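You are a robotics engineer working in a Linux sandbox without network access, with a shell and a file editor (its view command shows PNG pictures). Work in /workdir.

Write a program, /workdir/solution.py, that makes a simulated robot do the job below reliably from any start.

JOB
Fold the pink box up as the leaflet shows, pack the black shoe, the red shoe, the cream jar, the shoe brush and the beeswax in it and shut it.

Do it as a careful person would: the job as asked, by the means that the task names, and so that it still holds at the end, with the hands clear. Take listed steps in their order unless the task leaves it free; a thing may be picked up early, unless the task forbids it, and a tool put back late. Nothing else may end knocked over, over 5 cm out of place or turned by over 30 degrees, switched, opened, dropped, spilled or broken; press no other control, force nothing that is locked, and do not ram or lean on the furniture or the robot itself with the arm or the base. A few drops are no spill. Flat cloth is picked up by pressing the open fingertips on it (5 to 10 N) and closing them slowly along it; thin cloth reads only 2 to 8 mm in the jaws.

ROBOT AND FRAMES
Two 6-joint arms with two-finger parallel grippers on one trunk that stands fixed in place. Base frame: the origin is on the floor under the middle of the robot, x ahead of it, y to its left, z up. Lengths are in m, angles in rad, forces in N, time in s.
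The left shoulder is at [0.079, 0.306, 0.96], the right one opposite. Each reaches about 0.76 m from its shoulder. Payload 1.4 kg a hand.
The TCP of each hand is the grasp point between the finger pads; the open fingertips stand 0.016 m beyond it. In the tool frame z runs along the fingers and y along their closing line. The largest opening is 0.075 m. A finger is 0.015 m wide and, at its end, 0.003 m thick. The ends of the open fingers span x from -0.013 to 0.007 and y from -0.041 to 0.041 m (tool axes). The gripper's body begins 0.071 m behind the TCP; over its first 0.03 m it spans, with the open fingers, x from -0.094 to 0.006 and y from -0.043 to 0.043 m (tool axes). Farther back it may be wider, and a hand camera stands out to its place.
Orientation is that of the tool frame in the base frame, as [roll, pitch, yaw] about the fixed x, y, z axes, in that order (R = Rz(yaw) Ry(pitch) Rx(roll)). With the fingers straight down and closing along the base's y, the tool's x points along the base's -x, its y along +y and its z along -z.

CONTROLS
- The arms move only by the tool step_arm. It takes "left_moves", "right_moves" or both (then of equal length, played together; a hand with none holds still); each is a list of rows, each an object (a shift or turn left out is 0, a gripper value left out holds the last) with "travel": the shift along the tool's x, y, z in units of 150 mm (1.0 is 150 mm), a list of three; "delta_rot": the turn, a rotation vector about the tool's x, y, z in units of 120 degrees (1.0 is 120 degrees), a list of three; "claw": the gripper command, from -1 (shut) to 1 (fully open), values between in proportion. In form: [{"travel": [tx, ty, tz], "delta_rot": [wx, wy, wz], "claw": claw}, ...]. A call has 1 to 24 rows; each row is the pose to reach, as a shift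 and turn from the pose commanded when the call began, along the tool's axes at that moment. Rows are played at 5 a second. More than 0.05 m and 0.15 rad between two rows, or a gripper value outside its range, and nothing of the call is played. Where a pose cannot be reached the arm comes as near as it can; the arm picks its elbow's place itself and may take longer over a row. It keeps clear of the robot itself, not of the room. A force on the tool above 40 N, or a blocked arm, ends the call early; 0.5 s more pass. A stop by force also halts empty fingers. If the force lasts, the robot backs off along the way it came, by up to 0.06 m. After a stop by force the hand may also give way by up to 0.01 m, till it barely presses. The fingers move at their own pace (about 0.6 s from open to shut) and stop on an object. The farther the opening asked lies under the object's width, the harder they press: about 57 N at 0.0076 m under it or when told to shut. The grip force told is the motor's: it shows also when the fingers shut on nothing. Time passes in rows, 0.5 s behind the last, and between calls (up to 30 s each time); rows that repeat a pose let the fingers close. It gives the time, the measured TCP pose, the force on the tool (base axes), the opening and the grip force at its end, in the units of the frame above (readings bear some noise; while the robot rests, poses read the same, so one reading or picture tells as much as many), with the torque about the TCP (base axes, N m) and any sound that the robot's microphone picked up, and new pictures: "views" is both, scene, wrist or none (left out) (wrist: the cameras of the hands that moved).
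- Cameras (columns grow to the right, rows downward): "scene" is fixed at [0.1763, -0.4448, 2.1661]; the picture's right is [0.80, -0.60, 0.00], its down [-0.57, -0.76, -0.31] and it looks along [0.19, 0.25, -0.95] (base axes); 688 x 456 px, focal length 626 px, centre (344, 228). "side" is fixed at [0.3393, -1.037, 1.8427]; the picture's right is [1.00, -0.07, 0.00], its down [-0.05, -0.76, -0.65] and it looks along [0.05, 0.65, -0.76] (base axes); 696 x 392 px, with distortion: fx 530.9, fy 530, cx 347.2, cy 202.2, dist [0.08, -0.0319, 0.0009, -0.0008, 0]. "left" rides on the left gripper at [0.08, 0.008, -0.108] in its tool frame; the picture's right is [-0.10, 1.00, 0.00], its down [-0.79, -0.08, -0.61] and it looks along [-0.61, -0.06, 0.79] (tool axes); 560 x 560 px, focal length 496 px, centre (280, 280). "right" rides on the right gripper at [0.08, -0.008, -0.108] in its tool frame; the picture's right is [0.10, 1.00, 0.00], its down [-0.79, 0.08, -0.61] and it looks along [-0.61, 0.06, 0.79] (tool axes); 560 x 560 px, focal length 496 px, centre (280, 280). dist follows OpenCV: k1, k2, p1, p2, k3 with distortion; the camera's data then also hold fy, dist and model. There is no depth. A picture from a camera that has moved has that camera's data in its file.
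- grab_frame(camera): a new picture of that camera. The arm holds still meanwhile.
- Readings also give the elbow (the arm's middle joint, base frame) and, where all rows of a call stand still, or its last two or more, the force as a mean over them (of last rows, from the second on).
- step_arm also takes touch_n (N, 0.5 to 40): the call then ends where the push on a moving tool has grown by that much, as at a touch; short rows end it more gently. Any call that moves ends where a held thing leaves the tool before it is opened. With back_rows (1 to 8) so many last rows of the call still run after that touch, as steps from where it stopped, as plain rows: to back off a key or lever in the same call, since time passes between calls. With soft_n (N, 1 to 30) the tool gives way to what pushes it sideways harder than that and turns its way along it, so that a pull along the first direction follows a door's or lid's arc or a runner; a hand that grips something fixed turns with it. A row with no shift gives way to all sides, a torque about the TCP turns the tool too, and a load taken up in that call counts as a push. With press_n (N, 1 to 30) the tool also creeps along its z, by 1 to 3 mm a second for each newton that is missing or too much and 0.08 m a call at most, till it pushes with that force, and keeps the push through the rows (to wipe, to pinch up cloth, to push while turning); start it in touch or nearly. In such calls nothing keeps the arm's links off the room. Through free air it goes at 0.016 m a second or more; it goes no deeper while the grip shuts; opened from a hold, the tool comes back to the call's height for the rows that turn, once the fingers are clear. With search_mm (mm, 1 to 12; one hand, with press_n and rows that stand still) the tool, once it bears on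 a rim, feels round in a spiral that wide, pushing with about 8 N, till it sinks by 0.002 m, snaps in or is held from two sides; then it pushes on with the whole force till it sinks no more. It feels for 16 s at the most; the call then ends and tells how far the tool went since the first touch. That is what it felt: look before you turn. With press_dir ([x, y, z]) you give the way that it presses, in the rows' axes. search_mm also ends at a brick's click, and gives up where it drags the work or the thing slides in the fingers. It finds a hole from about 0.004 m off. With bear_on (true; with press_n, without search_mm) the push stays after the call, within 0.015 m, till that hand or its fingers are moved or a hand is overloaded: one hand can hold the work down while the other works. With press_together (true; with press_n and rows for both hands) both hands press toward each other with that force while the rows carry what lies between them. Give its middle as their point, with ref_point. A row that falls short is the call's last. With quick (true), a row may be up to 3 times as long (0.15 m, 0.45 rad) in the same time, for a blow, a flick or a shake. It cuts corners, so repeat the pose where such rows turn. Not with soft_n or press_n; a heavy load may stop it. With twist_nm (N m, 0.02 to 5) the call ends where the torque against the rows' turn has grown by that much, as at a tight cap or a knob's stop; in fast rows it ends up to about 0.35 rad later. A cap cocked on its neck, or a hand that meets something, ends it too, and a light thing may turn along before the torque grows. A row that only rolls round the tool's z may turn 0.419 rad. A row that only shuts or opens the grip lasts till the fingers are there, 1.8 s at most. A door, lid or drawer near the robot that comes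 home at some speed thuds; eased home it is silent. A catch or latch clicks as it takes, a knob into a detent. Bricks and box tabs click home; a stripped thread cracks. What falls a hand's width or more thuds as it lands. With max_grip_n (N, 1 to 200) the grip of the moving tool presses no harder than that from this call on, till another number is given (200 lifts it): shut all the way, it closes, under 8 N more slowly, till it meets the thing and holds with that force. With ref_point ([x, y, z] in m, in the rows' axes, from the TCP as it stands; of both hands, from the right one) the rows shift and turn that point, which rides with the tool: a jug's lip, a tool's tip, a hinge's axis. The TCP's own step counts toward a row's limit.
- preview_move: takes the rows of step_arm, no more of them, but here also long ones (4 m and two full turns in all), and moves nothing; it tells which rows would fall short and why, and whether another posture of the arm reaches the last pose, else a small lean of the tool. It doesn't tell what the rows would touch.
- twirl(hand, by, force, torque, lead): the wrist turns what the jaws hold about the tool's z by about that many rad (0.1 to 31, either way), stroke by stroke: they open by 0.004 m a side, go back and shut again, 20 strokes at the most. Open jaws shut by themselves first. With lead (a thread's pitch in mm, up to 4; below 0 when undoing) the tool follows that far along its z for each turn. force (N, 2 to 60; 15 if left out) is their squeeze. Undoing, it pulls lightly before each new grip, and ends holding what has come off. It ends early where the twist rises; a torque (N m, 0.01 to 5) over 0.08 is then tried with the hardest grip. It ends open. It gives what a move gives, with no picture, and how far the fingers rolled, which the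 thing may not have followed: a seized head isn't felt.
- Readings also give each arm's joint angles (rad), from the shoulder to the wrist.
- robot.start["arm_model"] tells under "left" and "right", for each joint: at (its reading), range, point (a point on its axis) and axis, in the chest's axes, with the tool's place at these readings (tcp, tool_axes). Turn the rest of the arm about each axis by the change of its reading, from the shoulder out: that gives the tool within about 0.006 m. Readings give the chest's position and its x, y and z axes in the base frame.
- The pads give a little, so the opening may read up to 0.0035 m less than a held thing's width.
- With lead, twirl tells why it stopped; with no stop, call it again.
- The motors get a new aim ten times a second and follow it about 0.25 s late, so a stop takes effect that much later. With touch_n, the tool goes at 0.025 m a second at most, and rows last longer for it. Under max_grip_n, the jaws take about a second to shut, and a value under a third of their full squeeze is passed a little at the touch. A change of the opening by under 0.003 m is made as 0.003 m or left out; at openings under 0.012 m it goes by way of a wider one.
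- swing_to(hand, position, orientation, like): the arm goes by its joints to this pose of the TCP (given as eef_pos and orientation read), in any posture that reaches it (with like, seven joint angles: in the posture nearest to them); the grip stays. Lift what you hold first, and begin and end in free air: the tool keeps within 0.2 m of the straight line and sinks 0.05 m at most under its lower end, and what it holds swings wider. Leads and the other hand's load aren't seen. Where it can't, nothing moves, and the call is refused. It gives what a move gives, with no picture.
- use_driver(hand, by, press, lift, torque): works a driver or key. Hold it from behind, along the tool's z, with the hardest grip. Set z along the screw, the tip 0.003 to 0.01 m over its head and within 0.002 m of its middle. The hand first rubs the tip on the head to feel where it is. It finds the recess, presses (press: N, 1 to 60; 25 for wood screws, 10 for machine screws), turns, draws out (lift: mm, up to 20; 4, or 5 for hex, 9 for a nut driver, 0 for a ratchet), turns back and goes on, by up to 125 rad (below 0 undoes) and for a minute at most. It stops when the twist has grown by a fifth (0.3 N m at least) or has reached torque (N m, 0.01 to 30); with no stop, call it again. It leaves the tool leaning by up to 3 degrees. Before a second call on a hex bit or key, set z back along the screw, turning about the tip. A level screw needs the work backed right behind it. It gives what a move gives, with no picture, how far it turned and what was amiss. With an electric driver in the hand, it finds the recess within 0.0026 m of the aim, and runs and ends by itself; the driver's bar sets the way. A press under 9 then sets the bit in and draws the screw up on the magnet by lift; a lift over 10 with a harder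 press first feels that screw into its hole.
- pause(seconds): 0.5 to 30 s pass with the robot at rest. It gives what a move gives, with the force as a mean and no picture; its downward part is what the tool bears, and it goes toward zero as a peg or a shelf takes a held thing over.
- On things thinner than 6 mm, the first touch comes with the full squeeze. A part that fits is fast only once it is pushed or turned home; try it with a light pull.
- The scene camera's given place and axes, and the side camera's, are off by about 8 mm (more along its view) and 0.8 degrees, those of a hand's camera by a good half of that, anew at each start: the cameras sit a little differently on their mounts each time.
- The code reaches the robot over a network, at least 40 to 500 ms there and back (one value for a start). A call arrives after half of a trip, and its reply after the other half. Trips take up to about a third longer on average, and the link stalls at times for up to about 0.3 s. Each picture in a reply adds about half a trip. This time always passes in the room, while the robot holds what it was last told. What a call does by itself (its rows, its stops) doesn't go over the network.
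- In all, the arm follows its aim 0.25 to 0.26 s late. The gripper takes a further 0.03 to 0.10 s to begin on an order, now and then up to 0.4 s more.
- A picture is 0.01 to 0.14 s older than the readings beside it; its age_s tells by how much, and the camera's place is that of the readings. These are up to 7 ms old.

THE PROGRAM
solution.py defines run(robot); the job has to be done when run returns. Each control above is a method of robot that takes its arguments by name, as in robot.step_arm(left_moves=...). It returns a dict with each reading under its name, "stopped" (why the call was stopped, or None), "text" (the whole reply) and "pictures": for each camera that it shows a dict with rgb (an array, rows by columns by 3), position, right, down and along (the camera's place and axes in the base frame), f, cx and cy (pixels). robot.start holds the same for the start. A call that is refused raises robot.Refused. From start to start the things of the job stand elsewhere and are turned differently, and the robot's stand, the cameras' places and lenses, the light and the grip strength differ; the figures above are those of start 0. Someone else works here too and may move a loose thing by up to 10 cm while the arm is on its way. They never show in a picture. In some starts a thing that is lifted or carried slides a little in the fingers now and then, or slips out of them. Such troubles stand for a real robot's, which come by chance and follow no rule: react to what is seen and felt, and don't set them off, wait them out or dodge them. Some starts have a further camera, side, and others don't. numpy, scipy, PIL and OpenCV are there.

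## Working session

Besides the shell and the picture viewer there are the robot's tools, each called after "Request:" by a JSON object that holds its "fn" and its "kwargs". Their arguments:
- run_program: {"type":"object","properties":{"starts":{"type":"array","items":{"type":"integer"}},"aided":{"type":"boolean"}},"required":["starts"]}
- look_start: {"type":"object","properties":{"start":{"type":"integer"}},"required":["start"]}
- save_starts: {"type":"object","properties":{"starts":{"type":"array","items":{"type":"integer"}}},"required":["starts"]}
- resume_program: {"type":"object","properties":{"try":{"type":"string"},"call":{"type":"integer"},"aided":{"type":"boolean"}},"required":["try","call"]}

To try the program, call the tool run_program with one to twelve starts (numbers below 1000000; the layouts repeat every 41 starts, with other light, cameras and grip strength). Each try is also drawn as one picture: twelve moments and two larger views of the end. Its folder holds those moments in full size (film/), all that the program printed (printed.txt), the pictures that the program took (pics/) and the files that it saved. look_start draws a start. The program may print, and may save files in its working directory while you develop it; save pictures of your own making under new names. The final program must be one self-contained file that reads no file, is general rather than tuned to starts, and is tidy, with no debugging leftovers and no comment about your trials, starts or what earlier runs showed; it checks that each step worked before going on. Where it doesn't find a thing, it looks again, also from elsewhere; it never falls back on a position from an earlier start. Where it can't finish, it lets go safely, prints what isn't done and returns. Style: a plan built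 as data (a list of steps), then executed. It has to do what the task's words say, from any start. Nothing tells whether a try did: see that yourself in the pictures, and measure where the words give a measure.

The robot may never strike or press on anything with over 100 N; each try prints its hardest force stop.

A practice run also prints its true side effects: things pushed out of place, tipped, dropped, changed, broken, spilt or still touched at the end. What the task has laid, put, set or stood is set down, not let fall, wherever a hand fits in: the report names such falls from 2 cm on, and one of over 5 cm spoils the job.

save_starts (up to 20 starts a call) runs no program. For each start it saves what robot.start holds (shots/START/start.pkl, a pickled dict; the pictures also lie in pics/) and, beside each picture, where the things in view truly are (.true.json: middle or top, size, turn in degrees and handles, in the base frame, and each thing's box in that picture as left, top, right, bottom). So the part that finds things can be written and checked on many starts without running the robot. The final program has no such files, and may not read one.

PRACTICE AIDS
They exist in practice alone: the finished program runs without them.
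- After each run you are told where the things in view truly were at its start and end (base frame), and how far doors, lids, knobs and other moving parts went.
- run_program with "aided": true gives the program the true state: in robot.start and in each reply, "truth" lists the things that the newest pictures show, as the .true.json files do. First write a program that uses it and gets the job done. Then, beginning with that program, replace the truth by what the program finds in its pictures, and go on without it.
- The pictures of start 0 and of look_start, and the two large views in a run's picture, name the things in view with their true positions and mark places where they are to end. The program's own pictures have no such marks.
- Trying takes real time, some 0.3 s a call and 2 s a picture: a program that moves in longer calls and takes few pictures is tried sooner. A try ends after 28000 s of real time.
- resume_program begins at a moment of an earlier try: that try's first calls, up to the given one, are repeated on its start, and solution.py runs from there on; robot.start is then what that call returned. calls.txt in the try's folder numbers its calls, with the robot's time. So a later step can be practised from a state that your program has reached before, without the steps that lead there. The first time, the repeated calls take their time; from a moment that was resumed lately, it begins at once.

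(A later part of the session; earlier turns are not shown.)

```bash
cd /workdir && cat > e6.py <<'EOF'
def run(robot):
    b=Bot(robot); park(b,'left'); X=-20; N=10; P=24; V=(0,0,-P)
    for pit,yaw in ((0,0),(0,7),(0,-7),(6,7),(6,-7),(14,0),(-6,7),(-6,-7),(-12,0),(-12,7),(-12,-7),(0,0)):
        f=Flap(b,'right','SL',(-121.5,0),(-1,0),41,1)
        R0=f.R; f.R=lambda t,sg=None,R0=R0,pit=pit,yaw=yaw: R0(t)@Rz(yaw)@Ry(pit)
        f.show=lambda tag: f.state()
        f.seat(X,62,V,z=50); t0=f.t0-0.5; g=55; th0=b.now('SL')
        f.go(f.at(X,3,t0,g,V,c=44),max_grip_n=N); f.go(f.at(X,3,t0,g,V,c=44)); f.state(); g=f.g
        print('pit',pit,'yaw',yaw,'t0',t0,'th0',th0,'g%.1f M%.2f'%(g,f.M),end=' ')
        for T in (6,9,12):
            f.go(f.at(X,3,t0+T,g,V,c=g-9),turn=0.05); f.state(); print('[%.1f G%.0f]'%(b.now('SL'),b.r['right_grasp_force']),end=' ')
            if f.g<g-4: break
        print()
        f.go(f.at(X,3,t0+2,g,V,c=g-9),f.at(X,3,t0+2,g+6,(0,0,-10)),f.at(X,25,t0,g+6))
EOF
./mk.sh lib2.py e6.py; python3 dry.py 13 2>&1 | tail -3
```

```text
dry ok 277
```

Request:
{"fn": "run_program", "kwargs": {"starts": [13], "aided": true}}

```text
start 13: the program ran to its end; ended at 211 s after 188 calls; force stops 0; side effects: none; picture: runs/035_start13/film.png
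truly, at the start (base frame, m): pink box middle [0.389, -0.031, 0.741], turned 83.0 degrees; black shoe middle [0.304, 0.188, 0.755], turned -98.0 degrees; pink box inside top [0.387, -0.031, 0.743], turned 83.0 degrees; red shoe middle [0.495, 0.293, 0.755], turned -88.0 degrees; cream jar middle [0.281, -0.302, 0.755], turned 167.0 degrees; shoe brush middle [0.376, -0.294, 0.753], turned -69.0 degrees; beeswax middle [0.474, -0.319, 0.751], turned -65.0 degrees; orange last forepart middle [0.326, -0.495, 0.767], turned -90.0 degrees; pink box right lid wing middle [0.23, 0.123, 0.741], turned to 0.0 degrees (shut 90.0, open 0.0); pink box right back ear middle [0.319, 0.121, 0.741], turned to 0.0 degrees (shut 90.0, open 0.0); red last forepart middle [0.327, -0.58, 0.767], turned -90.0 degrees; pink box lid middle [0.216, -0.009, 0.741], turned to -0.0 degrees (shut 90.0, open 0.0); pink box back wall middle [0.3, -0.02, 0.741], turned to -0.0 degrees (shut 90.0, open 0.0); pink box right side middle [0.407, 0.11, 0.741], turned to 0.0 degrees (shut 90.0, open 0.0); pink box lid flap middle [0.136, 0.002, 0.741], turned to -0.0 degrees (shut 90.0, open 0.0); green last forepart middle [0.326, -0.665, 0.767], turned -90.0 degrees
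truly, at the end (base frame, m): pink box middle [0.384, -0.058, 0.741], turned 81.0 degrees; black shoe middle [0.304, 0.188, 0.755], turned -98.0 degrees; pink box inside top [0.383, -0.058, 0.743], turned 81.0 degrees; red shoe middle [0.495, 0.293, 0.755], turned -88.0 degrees; cream jar middle [0.281, -0.302, 0.755], turned 167.0 degrees; shoe brush middle [0.376, -0.294, 0.753], turned -69.0 degrees; beeswax middle [0.474, -0.319, 0.751], turned -65.0 degrees; pink box left side middle [0.363, -0.198, 0.742], turned to 0.0 degrees (shut 90.0, open 0.0); pink box left back ear middle [0.275, -0.184, 0.742], turned to 0.5 degrees (shut 90.0, open 0.0); pink box left front ear middle [0.453, -0.212, 0.742], turned to 0.4 degrees (shut 90.0, open 0.0); pink box back wall middle [0.296, -0.044, 0.742], turned to 0.1 degrees (shut 90.0, open 0.0); pink box front wall middle [0.473, -0.072, 0.742], turned to 0.2 degrees (shut 90.0, open 0.0); pink box left lid wing middle [0.189, -0.161, 0.742], turned to 0.1 degrees (shut 90.0, open 0.0); pink box wall top middle [0.497, -0.075, 0.742], turned to -0.0 degrees (shut 90.0, open 0.0); pink box inner wall middle [0.52, -0.079, 0.742], turned to -0.0 degrees (shut 90.0, open 0.0); pink box lid middle [0.212, -0.031, 0.742], turned to -0.1 degrees (shut 90.0, open 0.0)
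truly, parts that move: pink box right lid wing turns from 90 (shut) to 0 (open) degrees: 0 at the start, 0 to 0 on the way, 0 at the end; pink box right back ear turns from 90 (shut) to 0 (open) degrees: 0 at the start, 0 to 0 on the way, 0 at the end; pink box lid turns from 90 (shut) to 0 (open) degrees: -0 at the start, -0.2 to -0 on the way, -0.1 at the end; pink box back wall turns from 90 (shut) to 0 (open) degrees: -0 at the start, -0 to 0.2 on the way, 0.1 at the end; pink box right side turns from 90 (shut) to 0 (open) degrees: 0 at the start, 0 to 0 on the way, 0 at the end; pink box lid flap turns from 90 (shut) to 0 (open) degrees: -0 at the start, -0 to -0 on the way, -0 at the end; pink box left back ear turns from 90 (shut) to 0 (open) degrees: 0 at the start, 0 to 0.5 on the way, 0.5 at the end; pink box left side turns from 90 (shut) to 0 (open) degrees: 0 at the start, 0 to 15.2 on the way, 0 at the end
pit 0 yaw 0 t0 -5.5 th0 0.0 g53.6 M0.35 [5.6 G10] [8.6 G10] [0.4 G0] 
pit 0 yaw 7 t0 -5.5 th0 0.0 g55.2 M0.40 [1.1 G0] [1.1 G0] 
pit 0 yaw -7 t0 -4.5 th0 0.1 g54.0 M0.59 [6.2 G11] [10.2 G11] [0.1 G0] 
pit 6 yaw 7 t0 -4.5 th0 0.2 g56.0 M0.45 [0.1 G0] 
pit 6 yaw -7 t0 -4.5 th0 0.1 g56.8 M0.46 [5.9 G8] [9.8 G7] [0.1 G0] 
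pit 14 yaw 0 t0 -5.5 th0 0.3 g54.4 M0.31 [6.1 G8] [8.2 G7] [0.5 G0] 
pit -6 yaw 7 t0 -4.5 th0 0.1 g58.4 M0.58 [5.9 G6] [0.2 G0] 
pit -6 yaw -7 t0 -3.5 th0 0.2 g55.2 M0.58 [1.1 G0] [1.1 G0] 
pit -12 yaw 0 t0 -4.5 th0 0.5 g54.0 M0.50 [7.0 G11] [10.2 G11] [14.1 G10] 
pit -12 yaw 7 t0 -4.5 th0 1.1 g56.8 M0.49 [7.0 G10] [11.3 G9] [15.2 G8] 
pit -12 yaw -7 t0 -3.5 th0 2.0 g55.6 M0.39 [1.8 G0] [1.8 G0] 
pit 0 yaw 0 t0 -4.5 th0 0.9 g55.2 M0.58 [7.4 G9] [1.1 G0] [1.1 G0]
```

```bash
cd /workdir
cat > e7.py <<'EOF'
import pickle
def run(robot):
    b=Bot(robot); o,B=b.boxframe(); rng=np.random.default_rng(int(abs(robot.start['left_eef_pos'][0])*1e4)); D=[]
    park(b,'right'); park(b,'left')
    for h in HANDS:
        n=0
        while n<14:
            tgt=o+B@np.array([rng.uniform(-.15,.15),rng.uniform(-.15,.25),0])
            a=np.degrees(np.arctan2(*(tgt-BASE[h])[1::-1]))
            R=Rz(a)@Rx(rng.uniform(-35,35))@Ry(rng.uniform(-25,10))@Rz(rng.uniform(-100,100))@DOWN
            ax=R@np.array([-0.61,0,0.79]); d=rng.uniform(0.24,0.42); p=tgt-ax*d-R@[0.08,0,-0.108]
            if ik(h,p,R)[1]<0.1 or p[2]<0.84 or p[0]>0.5 or p[0]<0.27 or ax[2]>-0.6 or p[1]*SIGN[h]>0.15: continue
            try: b.swing(h,p,R)
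            except robot.Refused: continue
            b.take(robot.pause(seconds=0.5)); pic=b.look(h); n+=1
            D.append(dict(h=h,pic=pic,r={k:v for k,v in b.r.items() if k.startswith(h)},cmd=(p,R),box=b.T['pink box inside']))
        park(b,h)
    D.append(dict(h='scene',pic=b.look('scene'),box=b.T['pink box inside'],T=b.T))
    pickle.dump(D,open('views.pkl','wb'))
EOF
./mk.sh lib2.py e7.py
```

```text
(no output)
```

Request:
{"fn": "run_program", "kwargs": {"starts": [18,13], "aided": true}}

```text
start 18: the program ran to its end; ended at 114 s after 90 calls; force stops 0; side effects: none; picture: runs/036_start18/film.png
truly, at the start (base frame, m): pink box middle [0.369, -0.078, 0.741], turned -2.0 degrees; black shoe middle [0.467, 0.286, 0.755], turned 96.0 degrees; pink box inside top [0.369, -0.077, 0.743], turned -2.0 degrees; red shoe middle [0.308, 0.339, 0.755], turned -48.0 degrees; cream jar middle [0.199, -0.373, 0.755], turned 26.0 degrees; shoe brush middle [0.521, -0.323, 0.753], turned -135.0 degrees; beeswax middle [0.433, -0.295, 0.751], turned -139.0 degrees; pink box inner wall middle [0.363, -0.215, 0.741], turned to 0.0 degrees (shut 90.0, open 0.0); pink box wall top middle [0.364, -0.192, 0.741], turned to -0.0 degrees (shut 90.0, open 0.0); pink box front wall middle [0.365, -0.168, 0.741], turned to -0.0 degrees (shut 90.0, open 0.0); pink box left front ear middle [0.223, -0.164, 0.741], turned to 0.0 degrees (shut 90.0, open 0.0); pink box left side middle [0.227, -0.072, 0.741], turned to 0.0 degrees (shut 90.0, open 0.0); pink box right front ear middle [0.507, -0.175, 0.741], turned to 0.0 degrees (shut 90.0, open 0.0); orange last forepart middle [0.326, -0.445, 0.767], turned -90.0 degrees; pink box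 right side middle [0.511, -0.084, 0.741], turned to 0.0 degrees (shut 90.0, open 0.0); pink box back wall middle [0.372, 0.011, 0.741], turned to -0.0 degrees (shut 90.0, open 0.0)
truly, at the end (base frame, m): pink box middle [0.369, -0.078, 0.741], turned -2.0 degrees; black shoe middle [0.467, 0.286, 0.755], turned 96.0 degrees; pink box inside top [0.369, -0.077, 0.743], turned -2.0 degrees; red shoe middle [0.308, 0.339, 0.755], turned -48.0 degrees; cream jar middle [0.199, -0.373, 0.755], turned 26.0 degrees; shoe brush middle [0.521, -0.323, 0.753], turned -135.0 degrees; beeswax middle [0.433, -0.295, 0.751], turned -139.0 degrees; orange last forepart middle [0.326, -0.445, 0.767], turned -90.0 degrees; red last forepart middle [0.327, -0.53, 0.767], turned -90.0 degrees; green last forepart middle [0.326, -0.615, 0.767], turned -90.0 degrees; yellow last forepart middle [0.471, -0.53, 0.767], turned -90.0 degrees; pink box inner wall middle [0.363, -0.215, 0.741], turned to 0.0 degrees (shut 90.0, open 0.0); pink box wall top middle [0.364, -0.192, 0.741], turned to -0.0 degrees (shut 90.0, open 0.0); blue last forepart middle [0.471, -0.615, 0.767], turned -90.0 degrees; pink box left front ear middle [0.223, -0.164, 0.741], turned to 0.0 degrees (shut 90.0, open 0.0); pink box front wall middle [0.365, -0.168, 0.741], turned to -0.0 degrees (shut 90.0, open 0.0)
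truly, parts that move: pink box inner wall turns from 90 (shut) to 0 (open) degrees: 0 at the start, 0 to 0 on the way, 0 at the end; pink box wall top turns from 90 (shut) to 0 (open) degrees: -0 at the start, -0 to -0 on the way, -0 at the end; pink box front wall turns from 90 (shut) to 0 (open) degrees: -0 at the start, -0 to -0 on the way, -0 at the end; pink box left front ear turns from 90 (shut) to 0 (open) degrees: 0 at the start, 0 to 0 on the way, 0 at the end; pink box left side turns from 90 (shut) to 0 (open) degrees: 0 at the start, 0 to 0 on the way, 0 at the end; pink box right front ear turns from 90 (shut) to 0 (open) degrees: 0 at the start, 0 to 0 on the way, 0 at the end; pink box right side turns from 90 (shut) to 0 (open) degrees: 0 at the start, 0 to 0 on the way, 0 at the end; pink box back wall turns from 90 (shut) to 0 (open) degrees: -0 at the start, -0 to -0 on the way, -0 at the end

start 13: the program ran to its end; ended at 78 s after 89 calls; force stops 0; side effects: none; picture: runs/036_start13/film.png
truly, at the start (base frame, m): pink box middle [0.389, -0.031, 0.741], turned 83.0 degrees; black shoe middle [0.304, 0.188, 0.755], turned -98.0 degrees; pink box inside top [0.387, -0.031, 0.743], turned 83.0 degrees; red shoe middle [0.495, 0.293, 0.755], turned -88.0 degrees; cream jar middle [0.281, -0.302, 0.755], turned 167.0 degrees; shoe brush middle [0.376, -0.294, 0.753], turned -69.0 degrees; beeswax middle [0.474, -0.319, 0.751], turned -65.0 degrees; orange last forepart middle [0.326, -0.495, 0.767], turned -90.0 degrees; pink box right lid wing middle [0.23, 0.123, 0.741], turned to 0.0 degrees (shut 90.0, open 0.0); pink box right back ear middle [0.319, 0.121, 0.741], turned to 0.0 degrees (shut 90.0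, open 0.0); red last forepart middle [0.327, -0.58, 0.767], turned -90.0 degrees; pink box lid middle [0.216, -0.009, 0.741], turned to -0.0 degrees (shut 90.0, open 0.0); pink box back wall middle [0.3, -0.02, 0.741], turned to -0.0 degrees (shut 90.0, open 0.0); pink box right side middle [0.407, 0.11, 0.741], turned to 0.0 degrees (shut 90.0, open 0.0); pink box lid flap middle [0.136, 0.002, 0.741], turned to -0.0 degrees (shut 90.0, open 0.0); green last forepart middle [0.326, -0.665, 0.767], turned -90.0 degrees
truly, at the end (base frame, m): pink box middle [0.389, -0.031, 0.741], turned 83.0 degrees; black shoe middle [0.304, 0.188, 0.755], turned -98.0 degrees; pink box inside top [0.387, -0.031, 0.743], turned 83.0 degrees; red shoe middle [0.495, 0.293, 0.755], turned -88.0 degrees; cream jar middle [0.281, -0.302, 0.755], turned 167.0 degrees; shoe brush middle [0.376, -0.294, 0.753], turned -69.0 degrees; beeswax middle [0.474, -0.319, 0.751], turned -65.0 degrees; orange last forepart middle [0.326, -0.495, 0.767], turned -90.0 degrees; red last forepart middle [0.327, -0.58, 0.767], turned -90.0 degrees; yellow last forepart middle [0.471, -0.58, 0.767], turned -90.0 degrees; green last forepart middle [0.326, -0.665, 0.767], turned -90.0 degrees; pink box left back ear middle [0.282, -0.16, 0.741], turned to 0.0 degrees (shut 90.0, open 0.0); pink box left side middle [0.37, -0.172, 0.741], turned to 0.0 degrees (shut 90.0, open 0.0); pink box left lid wing middle [0.196, -0.139, 0.741], turned to 0.0 degrees (shut 90.0, open 0.0); pink box left front ear middle [0.461, -0.184, 0.741], turned to 0.0 degrees (shut 90.0, open 0.0); pink box right back ear middle [0.319, 0.121, 0.741], turned to 0.0 degrees (shut 90.0, open 0.0)
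truly, parts that move: pink box right lid wing turns from 90 (shut) to 0 (open) degrees: 0 at the start, 0 to 0 on the way, 0 at the end; pink box right back ear turns from 90 (shut) to 0 (open) degrees: 0 at the start, 0 to 0 on the way, 0 at the end; pink box lid turns from 90 (shut) to 0 (open) degrees: -0 at the start, -0 to -0 on the way, -0 at the end; pink box back wall turns from 90 (shut) to 0 (open) degrees: -0 at the start, -0 to -0 on the way, -0 at the end; pink box right side turns from 90 (shut) to 0 (open) degrees: 0 at the start, 0 to 0 on the way, 0 at the end; pink box lid flap turns from 90 (shut) to 0 (open) degrees: -0 at the start, -0 to -0 on the way, -0 at the end; pink box left back ear turns from 90 (shut) to 0 (open) degrees: 0 at the start, 0 to 0 on the way, 0 at the end; pink box left side turns from 90 (shut) to 0 (open) degrees: 0 at the start, 0 to 0 on the way, 0 at the end
```

```bash
cd /workdir && python3 mont.py 036_start18 6 230 'pics/*left.png@1:13' 'pics/*right.png@1:13'; find runs/036_start18 -name 'views.pkl'; python3 - <<'EOF'
import pickle,glob
D=pickle.load(open(glob.glob('/workdir/runs/036_start18/**/views.pkl',recursive=True)[0],'rb'))
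for k,v in D[-1]['T'].items():
    if 'pink' in k: print(k,{a:b for a,b in v.items() if a in('size','centre','top','pivot','axis','hinge')})
print(D[0]['pic'].keys())
EOF
```

```text
/workdir/runs/036_start18 24
runs/036_start18/views.pkl
pink box {'centre': [0.369, -0.078, 0.741], 'size': [0.243, 0.138, 0.003]}
pink box inside {'top': [0.369, -0.077, 0.743], 'size': [0.216, 0.101]}
pink box inner wall {'centre': [0.363, -0.215, 0.741], 'axis': [-1.0, 0.04, 0.0], 'pivot': [0.364, -0.195, 0.741]}
pink box wall top {'centre': [0.364, -0.192, 0.741], 'axis': [-1.0, 0.04, 0.0], 'pivot': [0.364, -0.188, 0.741]}
pink box front wall {'centre': [0.365, -0.168, 0.741], 'axis': [-1.0, 0.04, 0.0], 'pivot': [0.366, -0.147, 0.741]}
pink box left front ear {'centre': [0.223, -0.164, 0.741], 'axis': [-1.0, 0.04, 0.0], 'pivot': [0.223, -0.138, 0.741]}
pink box left side {'centre': [0.227, -0.072, 0.741], 'axis': [0.04, 1.0, 0.0], 'pivot': [0.247, -0.073, 0.741]}
pink box right front ear {'centre': [0.507, -0.175, 0.741], 'axis': [-1.0, 0.04, 0.0], 'pivot': [0.509, -0.15, 0.741]}
pink box right side {'centre': [0.511, -0.084, 0.741], 'axis': [-0.04, -1.0, 0.0], 'pivot': [0.49, -0.083, 0.741]}
pink box back wall {'centre': [0.372, 0.011, 0.741], 'axis': [1.0, -0.04, 0.0], 'pivot': [0.372, -0.009, 0.741]}
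pink box left back ear {'centre': [0.231, 0.017, 0.741], 'axis': [1.0, -0.04, 0.0], 'pivot': [0.229, -0.007, 0.741]}
pink box lid {'centre': [0.376, 0.096, 0.741], 'axis': [1.0, -0.04, 0.0], 'pivot': [0.373, 0.032, 0.741]}
pink box left lid wing {'centre': [0.244, 0.104, 0.741], 'axis': [0.04, 1.0, 0.0], 'pivot': [0.259, 0.101, 0.741]}
pink box right back ear {'centre': [0.514, 0.005, 0.741], 'axis': [1.0, -0.04, 0.0], 'pivot': [0.514, -0.019, 0.741]}
pink box right lid wing {'centre': [0.508, 0.093, 0.741], 'axis': [-0.04, -1.0, 0.0], 'pivot': [0.493, 0.091, 0.741]}
pink box lid flap {'centre': [0.379, 0.176, 0.741], 'axis': [1.0, -0.04, 0.0], 'pivot': [0.379, 0.16, 0.741]}
dict_keys(['position', 'right', 'down', 'along', 'f', 'cx', 'cy', 'age_s', 'rgb'])
```

View /workdir/v/a.png

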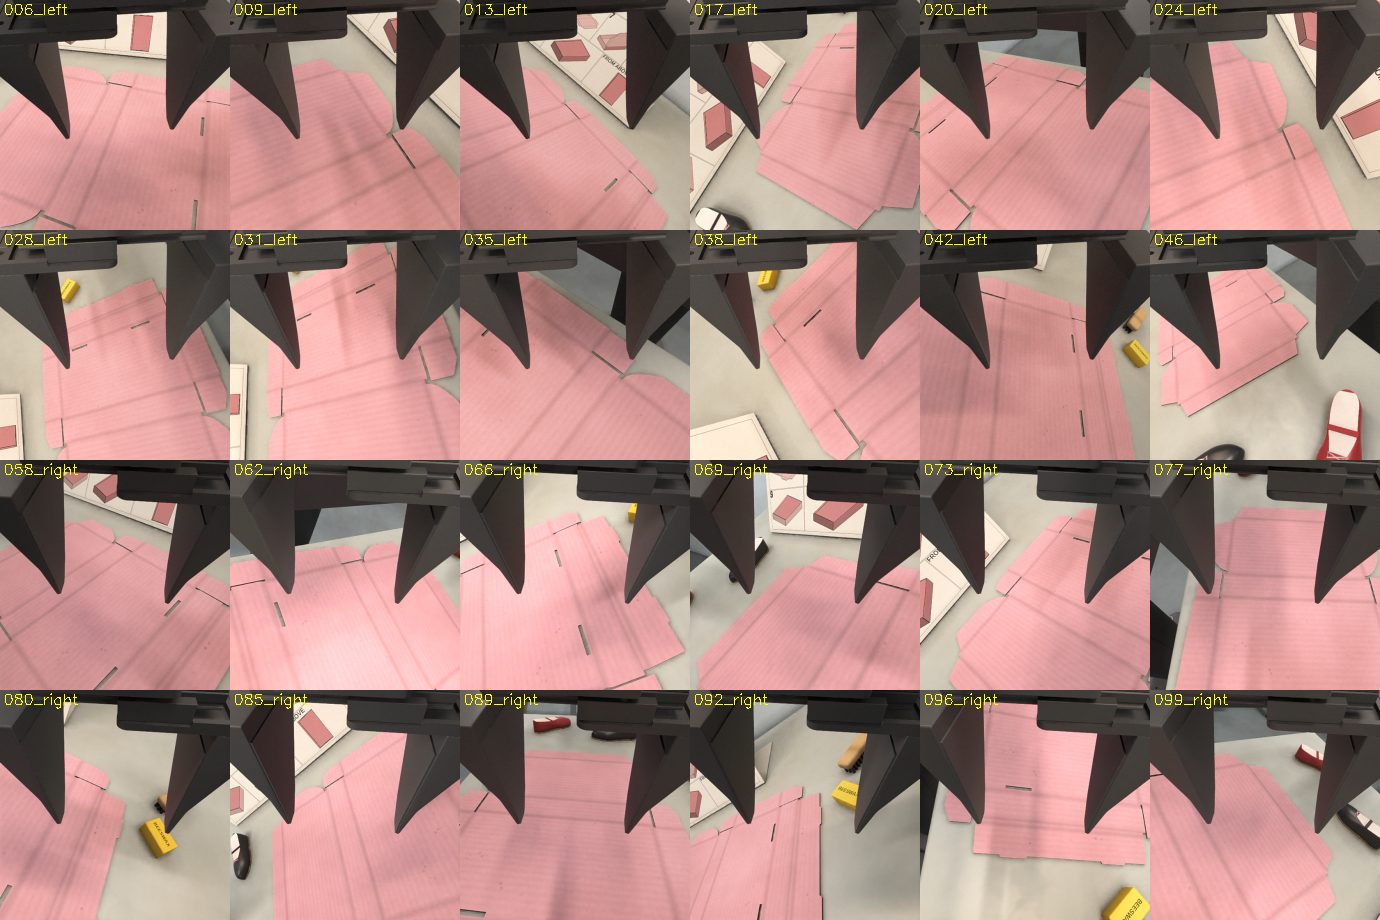

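```bash
cd /workdir && cat > t0.py <<'EOF'
from lib0 import *
import pickle
from scipy.optimize import least_squares
from scipy.ndimage import map_coordinates
def pink(rgb):
    a=cv2.GaussianBlur(rgb.astype(np.float32),(0,0),0.7); return (a[...,0]-a[...,1])/(a[...,0]+a[...,1]+10), a.sum(2)/3
def cam(pic): return np.array(pic['position']),np.c_[pic['right'],pic['down'],pic['along']]
def proj(pic,p,R,X):
    c=(X-p)@R; return c[:,:2]/c[:,2:]*pic['f']+[pic['cx'],pic['cy']]
HALF=[(0,-158.8),(118,-158.8),(119,-118),(162,-118),(162.5,-67),(162.5,63),(162,110),(120,110),(147,135),(147,225),(117,237),(112,269),(0,269)]
def outline(H): H=np.array(H,float); return np.r_[H,(H*[-1,1])[::-1]]
def samples(P,step=3):
    X=[];N=[]
    for a,b in zip(P,np.roll(P,-1,0)):
        L=np.linalg.norm(b-a)
        if L<6: continue
        for t in np.arange(2.5,L-2,step): X.append(a+(b-a)*t/L); N.append(np.array([b[1]-a[1],a[0]-b[0]])/L)
    return np.array(X),np.array(N)
def fit(pic,o,B,P,ranges=(40,25,14,8,5,4),sig=(0.01,0.06)):
    pk,br=pink(pic['rgb']); p0,R0=cam(pic); p0=B.T@(p0-o); R0=B.T@R0; R0=Rot.from_matrix(R0).as_matrix()
    X,N=samples(P); X=np.c_[X,np.full(len(X),3)]/1000; N=np.c_[N,0*N[:,0]]; x=np.zeros(6)
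    X[:,2]=np.where(((p0-X)*N).sum(1)>0,0,0.003)
    pose=lambda x:(p0+x[:3],Rot.from_rotvec(x[3:]).as_matrix()@R0)
    for rg in ranges:
        u=proj(pic,*pose(x),X); t=proj(pic,*pose(x),X+np.cross([0,0,1],N)*1e-4)-u; n=np.c_[t[:,1],-t[:,0]]; n/=np.linalg.norm(n,axis=1)[:,None]
        n*=np.sign(((proj(pic,*pose(x),X+N*1e-4)-u)*n).sum(1))[:,None]
        s=np.arange(-rg-3,rg+3.1,0.5); g=u[:,None]+n[:,None]*s[None,:,None]
        v=map_coordinates(pk,[g[...,1],g[...,0]],order=1,cval=np.nan); w=map_coordinates(br,[g[...,1],g[...,0]],order=1)
        d=v[:,:-4]-v[:,4:]; d=d[:,2:-2]; d[(w[:,8:]<95)|(w[:,:-8]<95)|np.isnan(d)]=0; ss=s[4:-4]
        k=d.argmax(1); i=np.arange(len(k)); ok=(d[i,k]>0.05)&(k>0)&(k<len(ss)-1); k=np.clip(k,1,len(ss)-2)
        a,b_,c=d[i,k-1],d[i,k],d[i,k+1]; off=ss[k]+0.25*(a-c)/np.minimum(a-2*b_+c,-1e-9); tg=(u+n*off[:,None])[ok]
        f=lambda x:np.r_[((proj(pic,*pose(x),X[ok])-tg)*n[ok]).sum(1),x[:3]/sig[0]*2,x[3:]/sig[1]*2]
        r=least_squares(f,x,loss='cauchy',f_scale=max(1,rg/6),x_scale=0.01); x=r.x
    res=r.fun[:-6]; return pose(x),x,ok.sum(),np.median(abs(res)),np.linalg.inv(r.jac.T@r.jac)
def rect(pic,p,R,k=4):
    gx,gy=np.meshgrid(np.arange(-180*k,180*k)/k,np.arange(-175*k,285*k)/k); X=np.c_[gx.ravel(),gy.ravel(),np.full(gx.size,3)]/1000
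    u=proj(pic,p,R,X).astype(np.float32).reshape(*gx.shape,2); d=np.linalg.norm(X-p,axis=1).reshape(gx.shape)
    return cv2.remap(pic['rgb'],u[...,0],u[...,1],cv2.INTER_CUBIC),d,np.degrees(np.arccos((p[2]-0.003)/d))
if __name__=='__main__':
    import os
    P=outline(HALF); S=0;W=0
    for run in ('036_start18','036_start13'):
        for v in pickle.load(open(f'runs/{run}/views.pkl','rb')):
            o=np.array([*v['box']['top'][:2],0.74]); B=Rz(v['box']['yaw']); (p,R),x,n,m,C=fit(v['pic'],o,B,P)
            print(v['h'],np.round(x[:3]*1000,1),np.round(np.degrees(x[3:]),1),n,round(m,2))
            if m<0.9 and n>70 and v['h']!='scene':
                I,d,a=rect(v['pic'],p,R); g=I.mean(2); ok=cv2.erode(cv2.morphologyEx((g>95).astype(np.uint8),cv2.MORPH_CLOSE,np.ones((25,25))),np.ones((15,15)))
                w=ok*np.exp(-(a/30)**2)/d**2; S=S+I*w[...,None]; W=W+w
    T=(S/(W[...,None]+1e-9)).astype(np.uint8); cv2.imwrite('v/tpl.png',T[::-1,:,::-1])
EOF
python3 t0.py | head -32
```

```text
left [-6.4 -9.7 11.3] [-0.3 -0.4 -3.3] 115 0.46
left [-14.1 -17.7   6.2] [ 1.6 -1.3 -2.2] 79 0.4
left [-17.1 -57.7 -27. ] [ 5.1 -5.3  2.4] 150 0.47
left [ 6.7  0.1 15.7] [ 1.1 -0.7 -3.8] 233 0.26
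left [ 10.2 -11.8  13.7] [ 0.4 -4.2 -4.3] 164 0.43
left [-21.7 -16.3   8. ] [ 2.  -3.1 -2.5] 106 0.54
left [ -3.4 -11.2   7.5] [ 0.5 -2.7 -3.7] 224 0.38
left [-6.9 -8.9  5.1] [ 0.8 -3.1 -3.3] 160 0.42
left [ 10.9 -20.5   0.7] [-0.7  0.2 -5.2] 77 0.67
left [12.3  1.4 -3.1] [-1.7 -2.3 -3.8] 145 0.34
left [ -1.3   0.7 -13.6] [-0.3 -4.2 -4.3] 134 0.37
left [-6.7 -2.7 11.6] [ 2.5 -4.4 -2.7] 256 0.33
left [22.6 -9.7  9.7] [-2.   2.7 -1.1] 93 0.59
left [-15.1 -41.5  23.8] [ 4.5 -2.9 -1.2] 152 0.67
right [ 33.6 -32.1 -21.6] [2.5 0.5 3.5] 129 0.53
right [ -4.5 -17.2   8.2] [-0.7 -0.6 -3.4] 128 0.28
right [ 21.6 -27.8  34.8] [ 5.7  6.5 -2.3] 88 0.25
right [11.4 -7.6 11.6] [-2.4  2.5  0.8] 114 0.16
right [-5.4 -1.4 -2.2] [-1.  -0.8 -1.4] 157 0.48
right [-2.8 -8.1  1.7] [-0.2 -1.4 -1.8] 143 0.24
right [-12.6  21.4  23.3] [-4.  -0.4 -1.5] 101 0.11
right [-0.2  0.4 -4. ] [-1.3  1.  -2. ] 138 0.32
right [-24.3 -17.4  12.2] [-1.8 -1.4 -5.2] 115 0.24
right [-0.9  1.6  6.4] [-2.3  1.8 -0.7] 182 0.51
right [ 2.2  9.9 13.8] [-3.7 -0.6 -1.5] 95 0.16
right [-4.3 54.9 28.6] [-11.8  -0.2  -2.4] 101 0.23
right [ -0.1 -30.9 -22.6] [ 2.1  3.6 -5.6] 109 0.51
right [-11.8 -56.4 -33.7] [ 5.3 -6.6  5. ] 126 0.55
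scene [-17.2  -1.9  -1.8] [-0.3 -0.2  0.2] 464 0.49
left [ 8.4 22.7 17.7] [ 1.5 -1.3  0.5] 129 0.3
left [10.3 -3.4 -4.3] [ 1.9  1.4 -0.7] 198 0.43
left [2.1 0.  3.3] [ 1.3 -2.6 -0. ] 85 0.26
```

View /workdir/v/tpl.png

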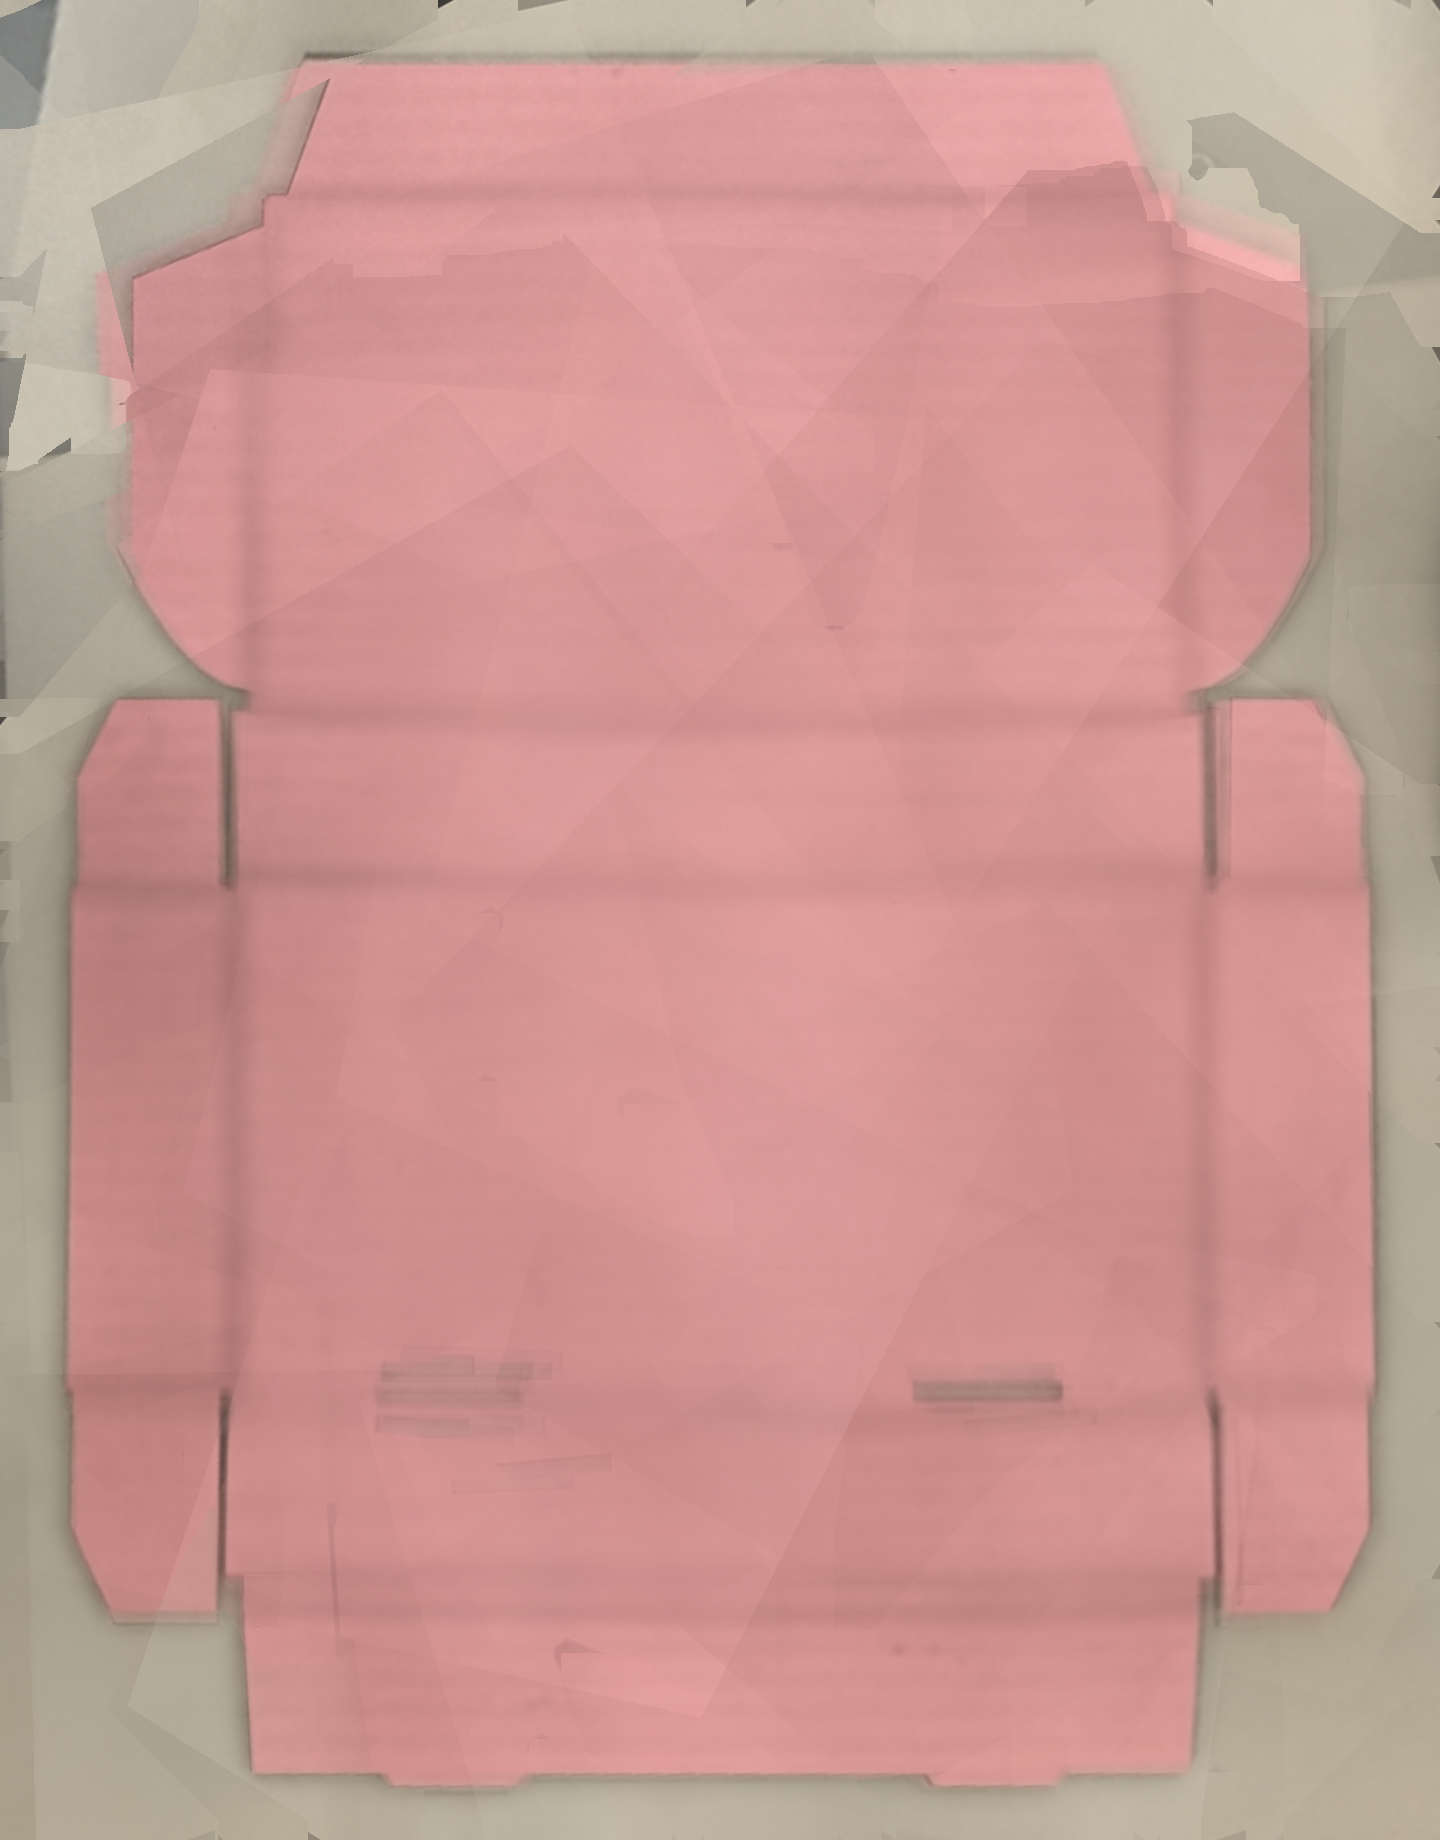

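```bash
cd /workdir && cat > t1.py <<'EOF'
from t0 import *
import sys
from scipy.sparse import lil_matrix
H=np.array([(0,-158.5),(48.3,-158.5),(50.3,-161.5),(82,-161.5),(84,-158.5),(117,-158.5),(119.3,-111),(123,-111),(122,-66),(125,-66),(125,-121),(151,-121),(161.5,-98),(161.5,-66),(162.5,-66),(162.5,63),(161.5,63),(161.5,91),(151,110),(125,110),(125,63),(121.5,63),(121.5,107),(117.5,107),(117.5,112),(125,114),(132,120),(139,128),(147,143),(147,213),(116,227),(116,236),(110,236),(99,269),(0,269)],float)
SL=np.array([(48.3,-64.5),(48.3,-60),(85.5,-60),(85.5,-64.5)])
V=[]
for run in ('036_start18','036_start13'):
    V+=pickle.load(open(f'runs/{run}/views.pkl','rb'))
def edges(H,SL,keep=None):
    E=[]
    for s in (1,-1):
        for P in (H,np.r_[SL,SL[:1]]):
            for a,b in zip(P[:-1],P[1:]): E.append((a*[s,1],b*[s,1],s))
    return np.array([e[0] for e in E]),np.array([e[1] for e in E]),np.array([e[2] for e in E])
A,Bb,S=edges(H,SL); L=np.linalg.norm(Bb-A,axis=1); EI=[];ET=[]
for i,l in enumerate(L):
    if l>6.5:
        for t in np.arange(2.5,l-2,2.5): EI.append(i); ET.append(t/l)
EI=np.array(EI);ET=np.array(ET)[:,None]
def pts(H,SL):
    A,B,S=edges(H,SL); d=(B-A)[EI]; d/=np.linalg.norm(d,axis=1)[:,None]
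    return np.c_[A[EI]*(1-ET)+B[EI]*ET,0*ET+3]/1000,np.c_[d[:,1]*S[EI],-d[:,0]*S[EI],0*ET]
X0,_=pts(H,SL); narrow=((abs(abs(X0[:,0])-0.1235)<0.003)&(abs(X0[:,1])<0.111))|((abs(X0[:,0])<0.09)&(abs(X0[:,1]+0.062)<0.005))
def measure(v,p,R,X,N,rg):
    pic=v['pic']; pk,br=v['pk']; X=X.copy(); near=((p-X)*N).sum(1)>0; X[:,2]=np.where(near,0,0.003)
    u=proj(pic,p,R,X); t=proj(pic,p,R,X+np.cross([0,0,1],N)*1e-4)-u; n=np.c_[t[:,1],-t[:,0]]; n/=np.linalg.norm(n,axis=1)[:,None]
    n*=np.sign(((proj(pic,p,R,X+N*1e-4)-u)*n).sum(1))[:,None]
    s=np.arange(-rg-2,rg+2.1,0.5); g=u[:,None]+n[:,None]*s[None,:,None]
    a=map_coordinates(pk,[g[...,1],g[...,0]],order=1,cval=np.nan); w=map_coordinates(br,[g[...,1],g[...,0]],order=1)
    d=(a[:,:-4]-a[:,4:])[:,2:-2]; fm=map_coordinates(v['fm'],[g[...,1],g[...,0]],order=0)[:,4:-4]; d[(fm>0)|np.isnan(d)]=0; ss=s[4:-4]
    k=d.argmax(1); i=np.arange(len(k)); ok=(d[i,k]>0.035)&(k>0)&(k<len(ss)-1); k=np.clip(k,1,len(ss)-2)
    steep=abs(((p-X)*N).sum(1))/p[2]<0.45; ok&=~narrow|steep
    a,b_,c=d[i,k-1],d[i,k],d[i,k+1]; off=ss[k]+0.25*(a-c)/np.minimum(a-2*b_+c,-1e-9)
    return np.where(ok)[0],(u+n*off[:,None])[ok],n[ok],X[ok,2]
for v in V:
    v['pk']=pink(v['pic']['rgb']); v['fm']=cv2.dilate(cv2.morphologyEx((v['pk'][1]<90).astype(np.uint8),cv2.MORPH_OPEN,np.ones((9,9))),np.ones((9,9)))
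    o=np.array([*v['box']['top'][:2],0.74]); B=Rz(v['box']['yaw']); p,R=cam(v['pic']); v['p0']=B.T@(p-o); v['R0']=Rot.from_matrix(B.T@R).as_matrix()
    v['x']=fit(v['pic'],o,B,outline(H),sig=(0.004,0.06))[1]
pose=lambda v,x:(v['p0']+x[:3],Rot.from_rotvec(x[3:]).as_matrix()@v['R0'])
def rs(v,x,X):
    i,tg,n,z=v['m']; return np.r_[((proj(v['pic'],*pose(v,x),np.c_[X[i,:2],z])-tg)*n).sum(1),x[:3]/0.01,x[3:]/0.06]
th0=np.r_[H.ravel(),SL.ravel()]; th=th0.copy(); un=lambda t:(t[:H.size].reshape(-1,2),t[H.size:].reshape(-1,2))
for it,rg in enumerate((12,10,8,6,5,4,4,3,3,3)):
    X,N=pts(*un(th)); Hs=np.eye(len(th))/9; g=(th0-th)/9
    dX=[(pts(*un(th+1e-3*e))[0]-X) for e in np.eye(len(th))]
    for v in V:
        v['m']=measure(v,*pose(v,v['x']),X,N,rg); r=least_squares(lambda x:rs(v,x,X),v['x'],loss='cauchy',f_scale=max(.5,rg/6),x_scale=.01); v['x']=r.x
        f=rs(v,r.x,X); v['q']=np.percentile(abs(f[:-6]),75); w=1/np.sqrt(1+(f/max(.5,rg/6))**2)
        if it>3 and v['q']>0.8: continue
        Jx=np.array([(rs(v,r.x+1e-6*e,X)-f)/1e-6 for e in np.eye(6)]).T*w[:,None]; Jt=np.array([(rs(v,r.x,X+d)-f)/1e-3 for d in dX]).T*w[:,None]
        Q=Jt-Jx@np.linalg.solve(Jx.T@Jx,Jx.T@Jt); Hs+=Q.T@Q; g-=Q.T@(f*w)
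    for k in (0,H.size-2): Hs[k,k]+=1e6
    th+=np.linalg.solve(Hs,g)
print([tuple(map(float,np.round(p,1))) for p in un(th)[0]],un(th)[1].round(1).tolist()); print(np.round([v['q'] for v in V],2))
S=0;W=0
for v in V:
    if v['q']<0.7 and v['h']!='scene':
        I,d,a=rect(v['pic'],*pose(v,v['x'])); g=I.mean(2); ok=cv2.erode(cv2.morphologyEx((g>95).astype(np.uint8),cv2.MORPH_CLOSE,np.ones((25,25))),np.ones((15,15)))
        w=cv2.blur(ok*1.,(15,15))*ok*np.exp(-(a/30)**2)/d**2; S=S+I*w[...,None]; W=W+w
T=S/(W[...,None]+1e-9); cv2.imwrite('v/tpl.png',T.astype(np.uint8)[::-1,:,::-1]); np.save('v/tpl.npy',T.mean(2).astype(np.float32))
for v in V: del v['pk'],v['fm'],v['m']
pickle.dump((th,V),open('v/fit.pkl','wb'))
from scipy.ndimage import gaussian_filter1d as G
from scipy.signal import find_peaks
g=T.mean(2)
for nm,pr,o in (('y',g[:,560:880].mean(1),-175),('x base',g[520:880].mean(0),-180),('x lid',g[1280:1520].mean(0),-180),('ear',g[:,90:200].mean(1),-175)):
    c=G(pr,5,order=2); k=find_peaks(c,height=0.015)[0]; print(nm,(k/4+o).tolist())
EOF
time python3 t1.py
```

```text
[(-0.0, -157.7), (48.3, -157.7), (50.3, -160.6), (82.0, -160.6), (84.0, -157.7), (115.4, -157.6), (118.8, -111.0), (123.6, -111.0), (121.5, -66.0), (123.7, -66.0), (124.2, -120.8), (150.0, -120.8), (160.0, -100.7), (159.8, -66.0), (161.8, -66.0), (161.8, 63.0), (159.8, 63.0), (160.0, 91.4), (150.0, 111.4), (124.0, 111.5), (123.9, 63.0), (121.1, 63.0), (121.2, 107.0), (117.5, 107.0), (117.1, 113.5), (123.8, 115.2), (130.3, 119.9), (137.7, 128.4), (149.4, 148.5), (149.4, 215.6), (117.4, 228.3), (117.1, 236.0), (111.2, 236.4), (100.1, 267.6), (-0.0, 267.6)] [[48.3, -66.9], [48.3, -62.6], [85.5, -62.6], [85.5, -66.8]]
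[0.29 0.17 0.21 0.22 0.29 0.26 0.29 0.28 0.22 0.17 0.14 0.35 0.22 0.2  0.24 0.2  0.28 0.15 0.15 0.26 0.22 0.24 0.28 0.18 0.26 0.14 0.15 0.16 0.26 0.19 0.21 0.22 0.22 0.22 0.28 0.26 0.31 0.22 0.15
 0.26 0.14 0.25 0.21 0.21 0.22 0.18 0.13 0.22 1.38 0.19 0.29 0.29 0.51 0.19 0.27 0.1  0.21 0.29]
y [-158.75, -150.75, -142.75, -135.25, -127.5, -119.0, -111.25, -98.0, -89.75, -82.75, -70.5, -56.75, -49.25, -41.75, -34.25, -26.5, -19.0, -11.0, -3.5, 4.0, 11.75, 19.0, 27.0, 34.5, 42.5, 50.0, 57.5, 66.75, 75.5, 82.25, 90.25, 97.5, 107.5, 121.25, 128.75, 136.5, 144.0, 151.5, 159.25, 167.0, 174.75, 182.25, 189.75, 197.5, 205.25, 212.75, 220.25, 227.5, 235.5, 244.0, 252.0, 259.0, 269.25]
x base [-179.75, -162.75, -120.75, 120.75, 163.0]
x lid [-164.75, -150.25, -116.25, 116.0, 150.5]
ear [-121.5, -111.75, -103.5, -96.5, -89.0, -81.25, -67.5, -57.75, -47.0, -39.5, -32.0, -24.5, -17.25, -9.25, -1.75, 6.0, 14.0, 21.5, 29.0, 36.5, 44.0, 51.75, 59.5, 64.0, 72.5, 80.25, 87.75, 95.0, 103.0, 112.25, 137.25, 143.75, 152.0, 159.0, 167.75, 175.0, 181.75, 190.0, 198.25, 206.0, 212.75, 220.75, 223.0, 233.75, 259.25]
real	0m21.614s
user	0m31.321s
sys	0m1.543s
```

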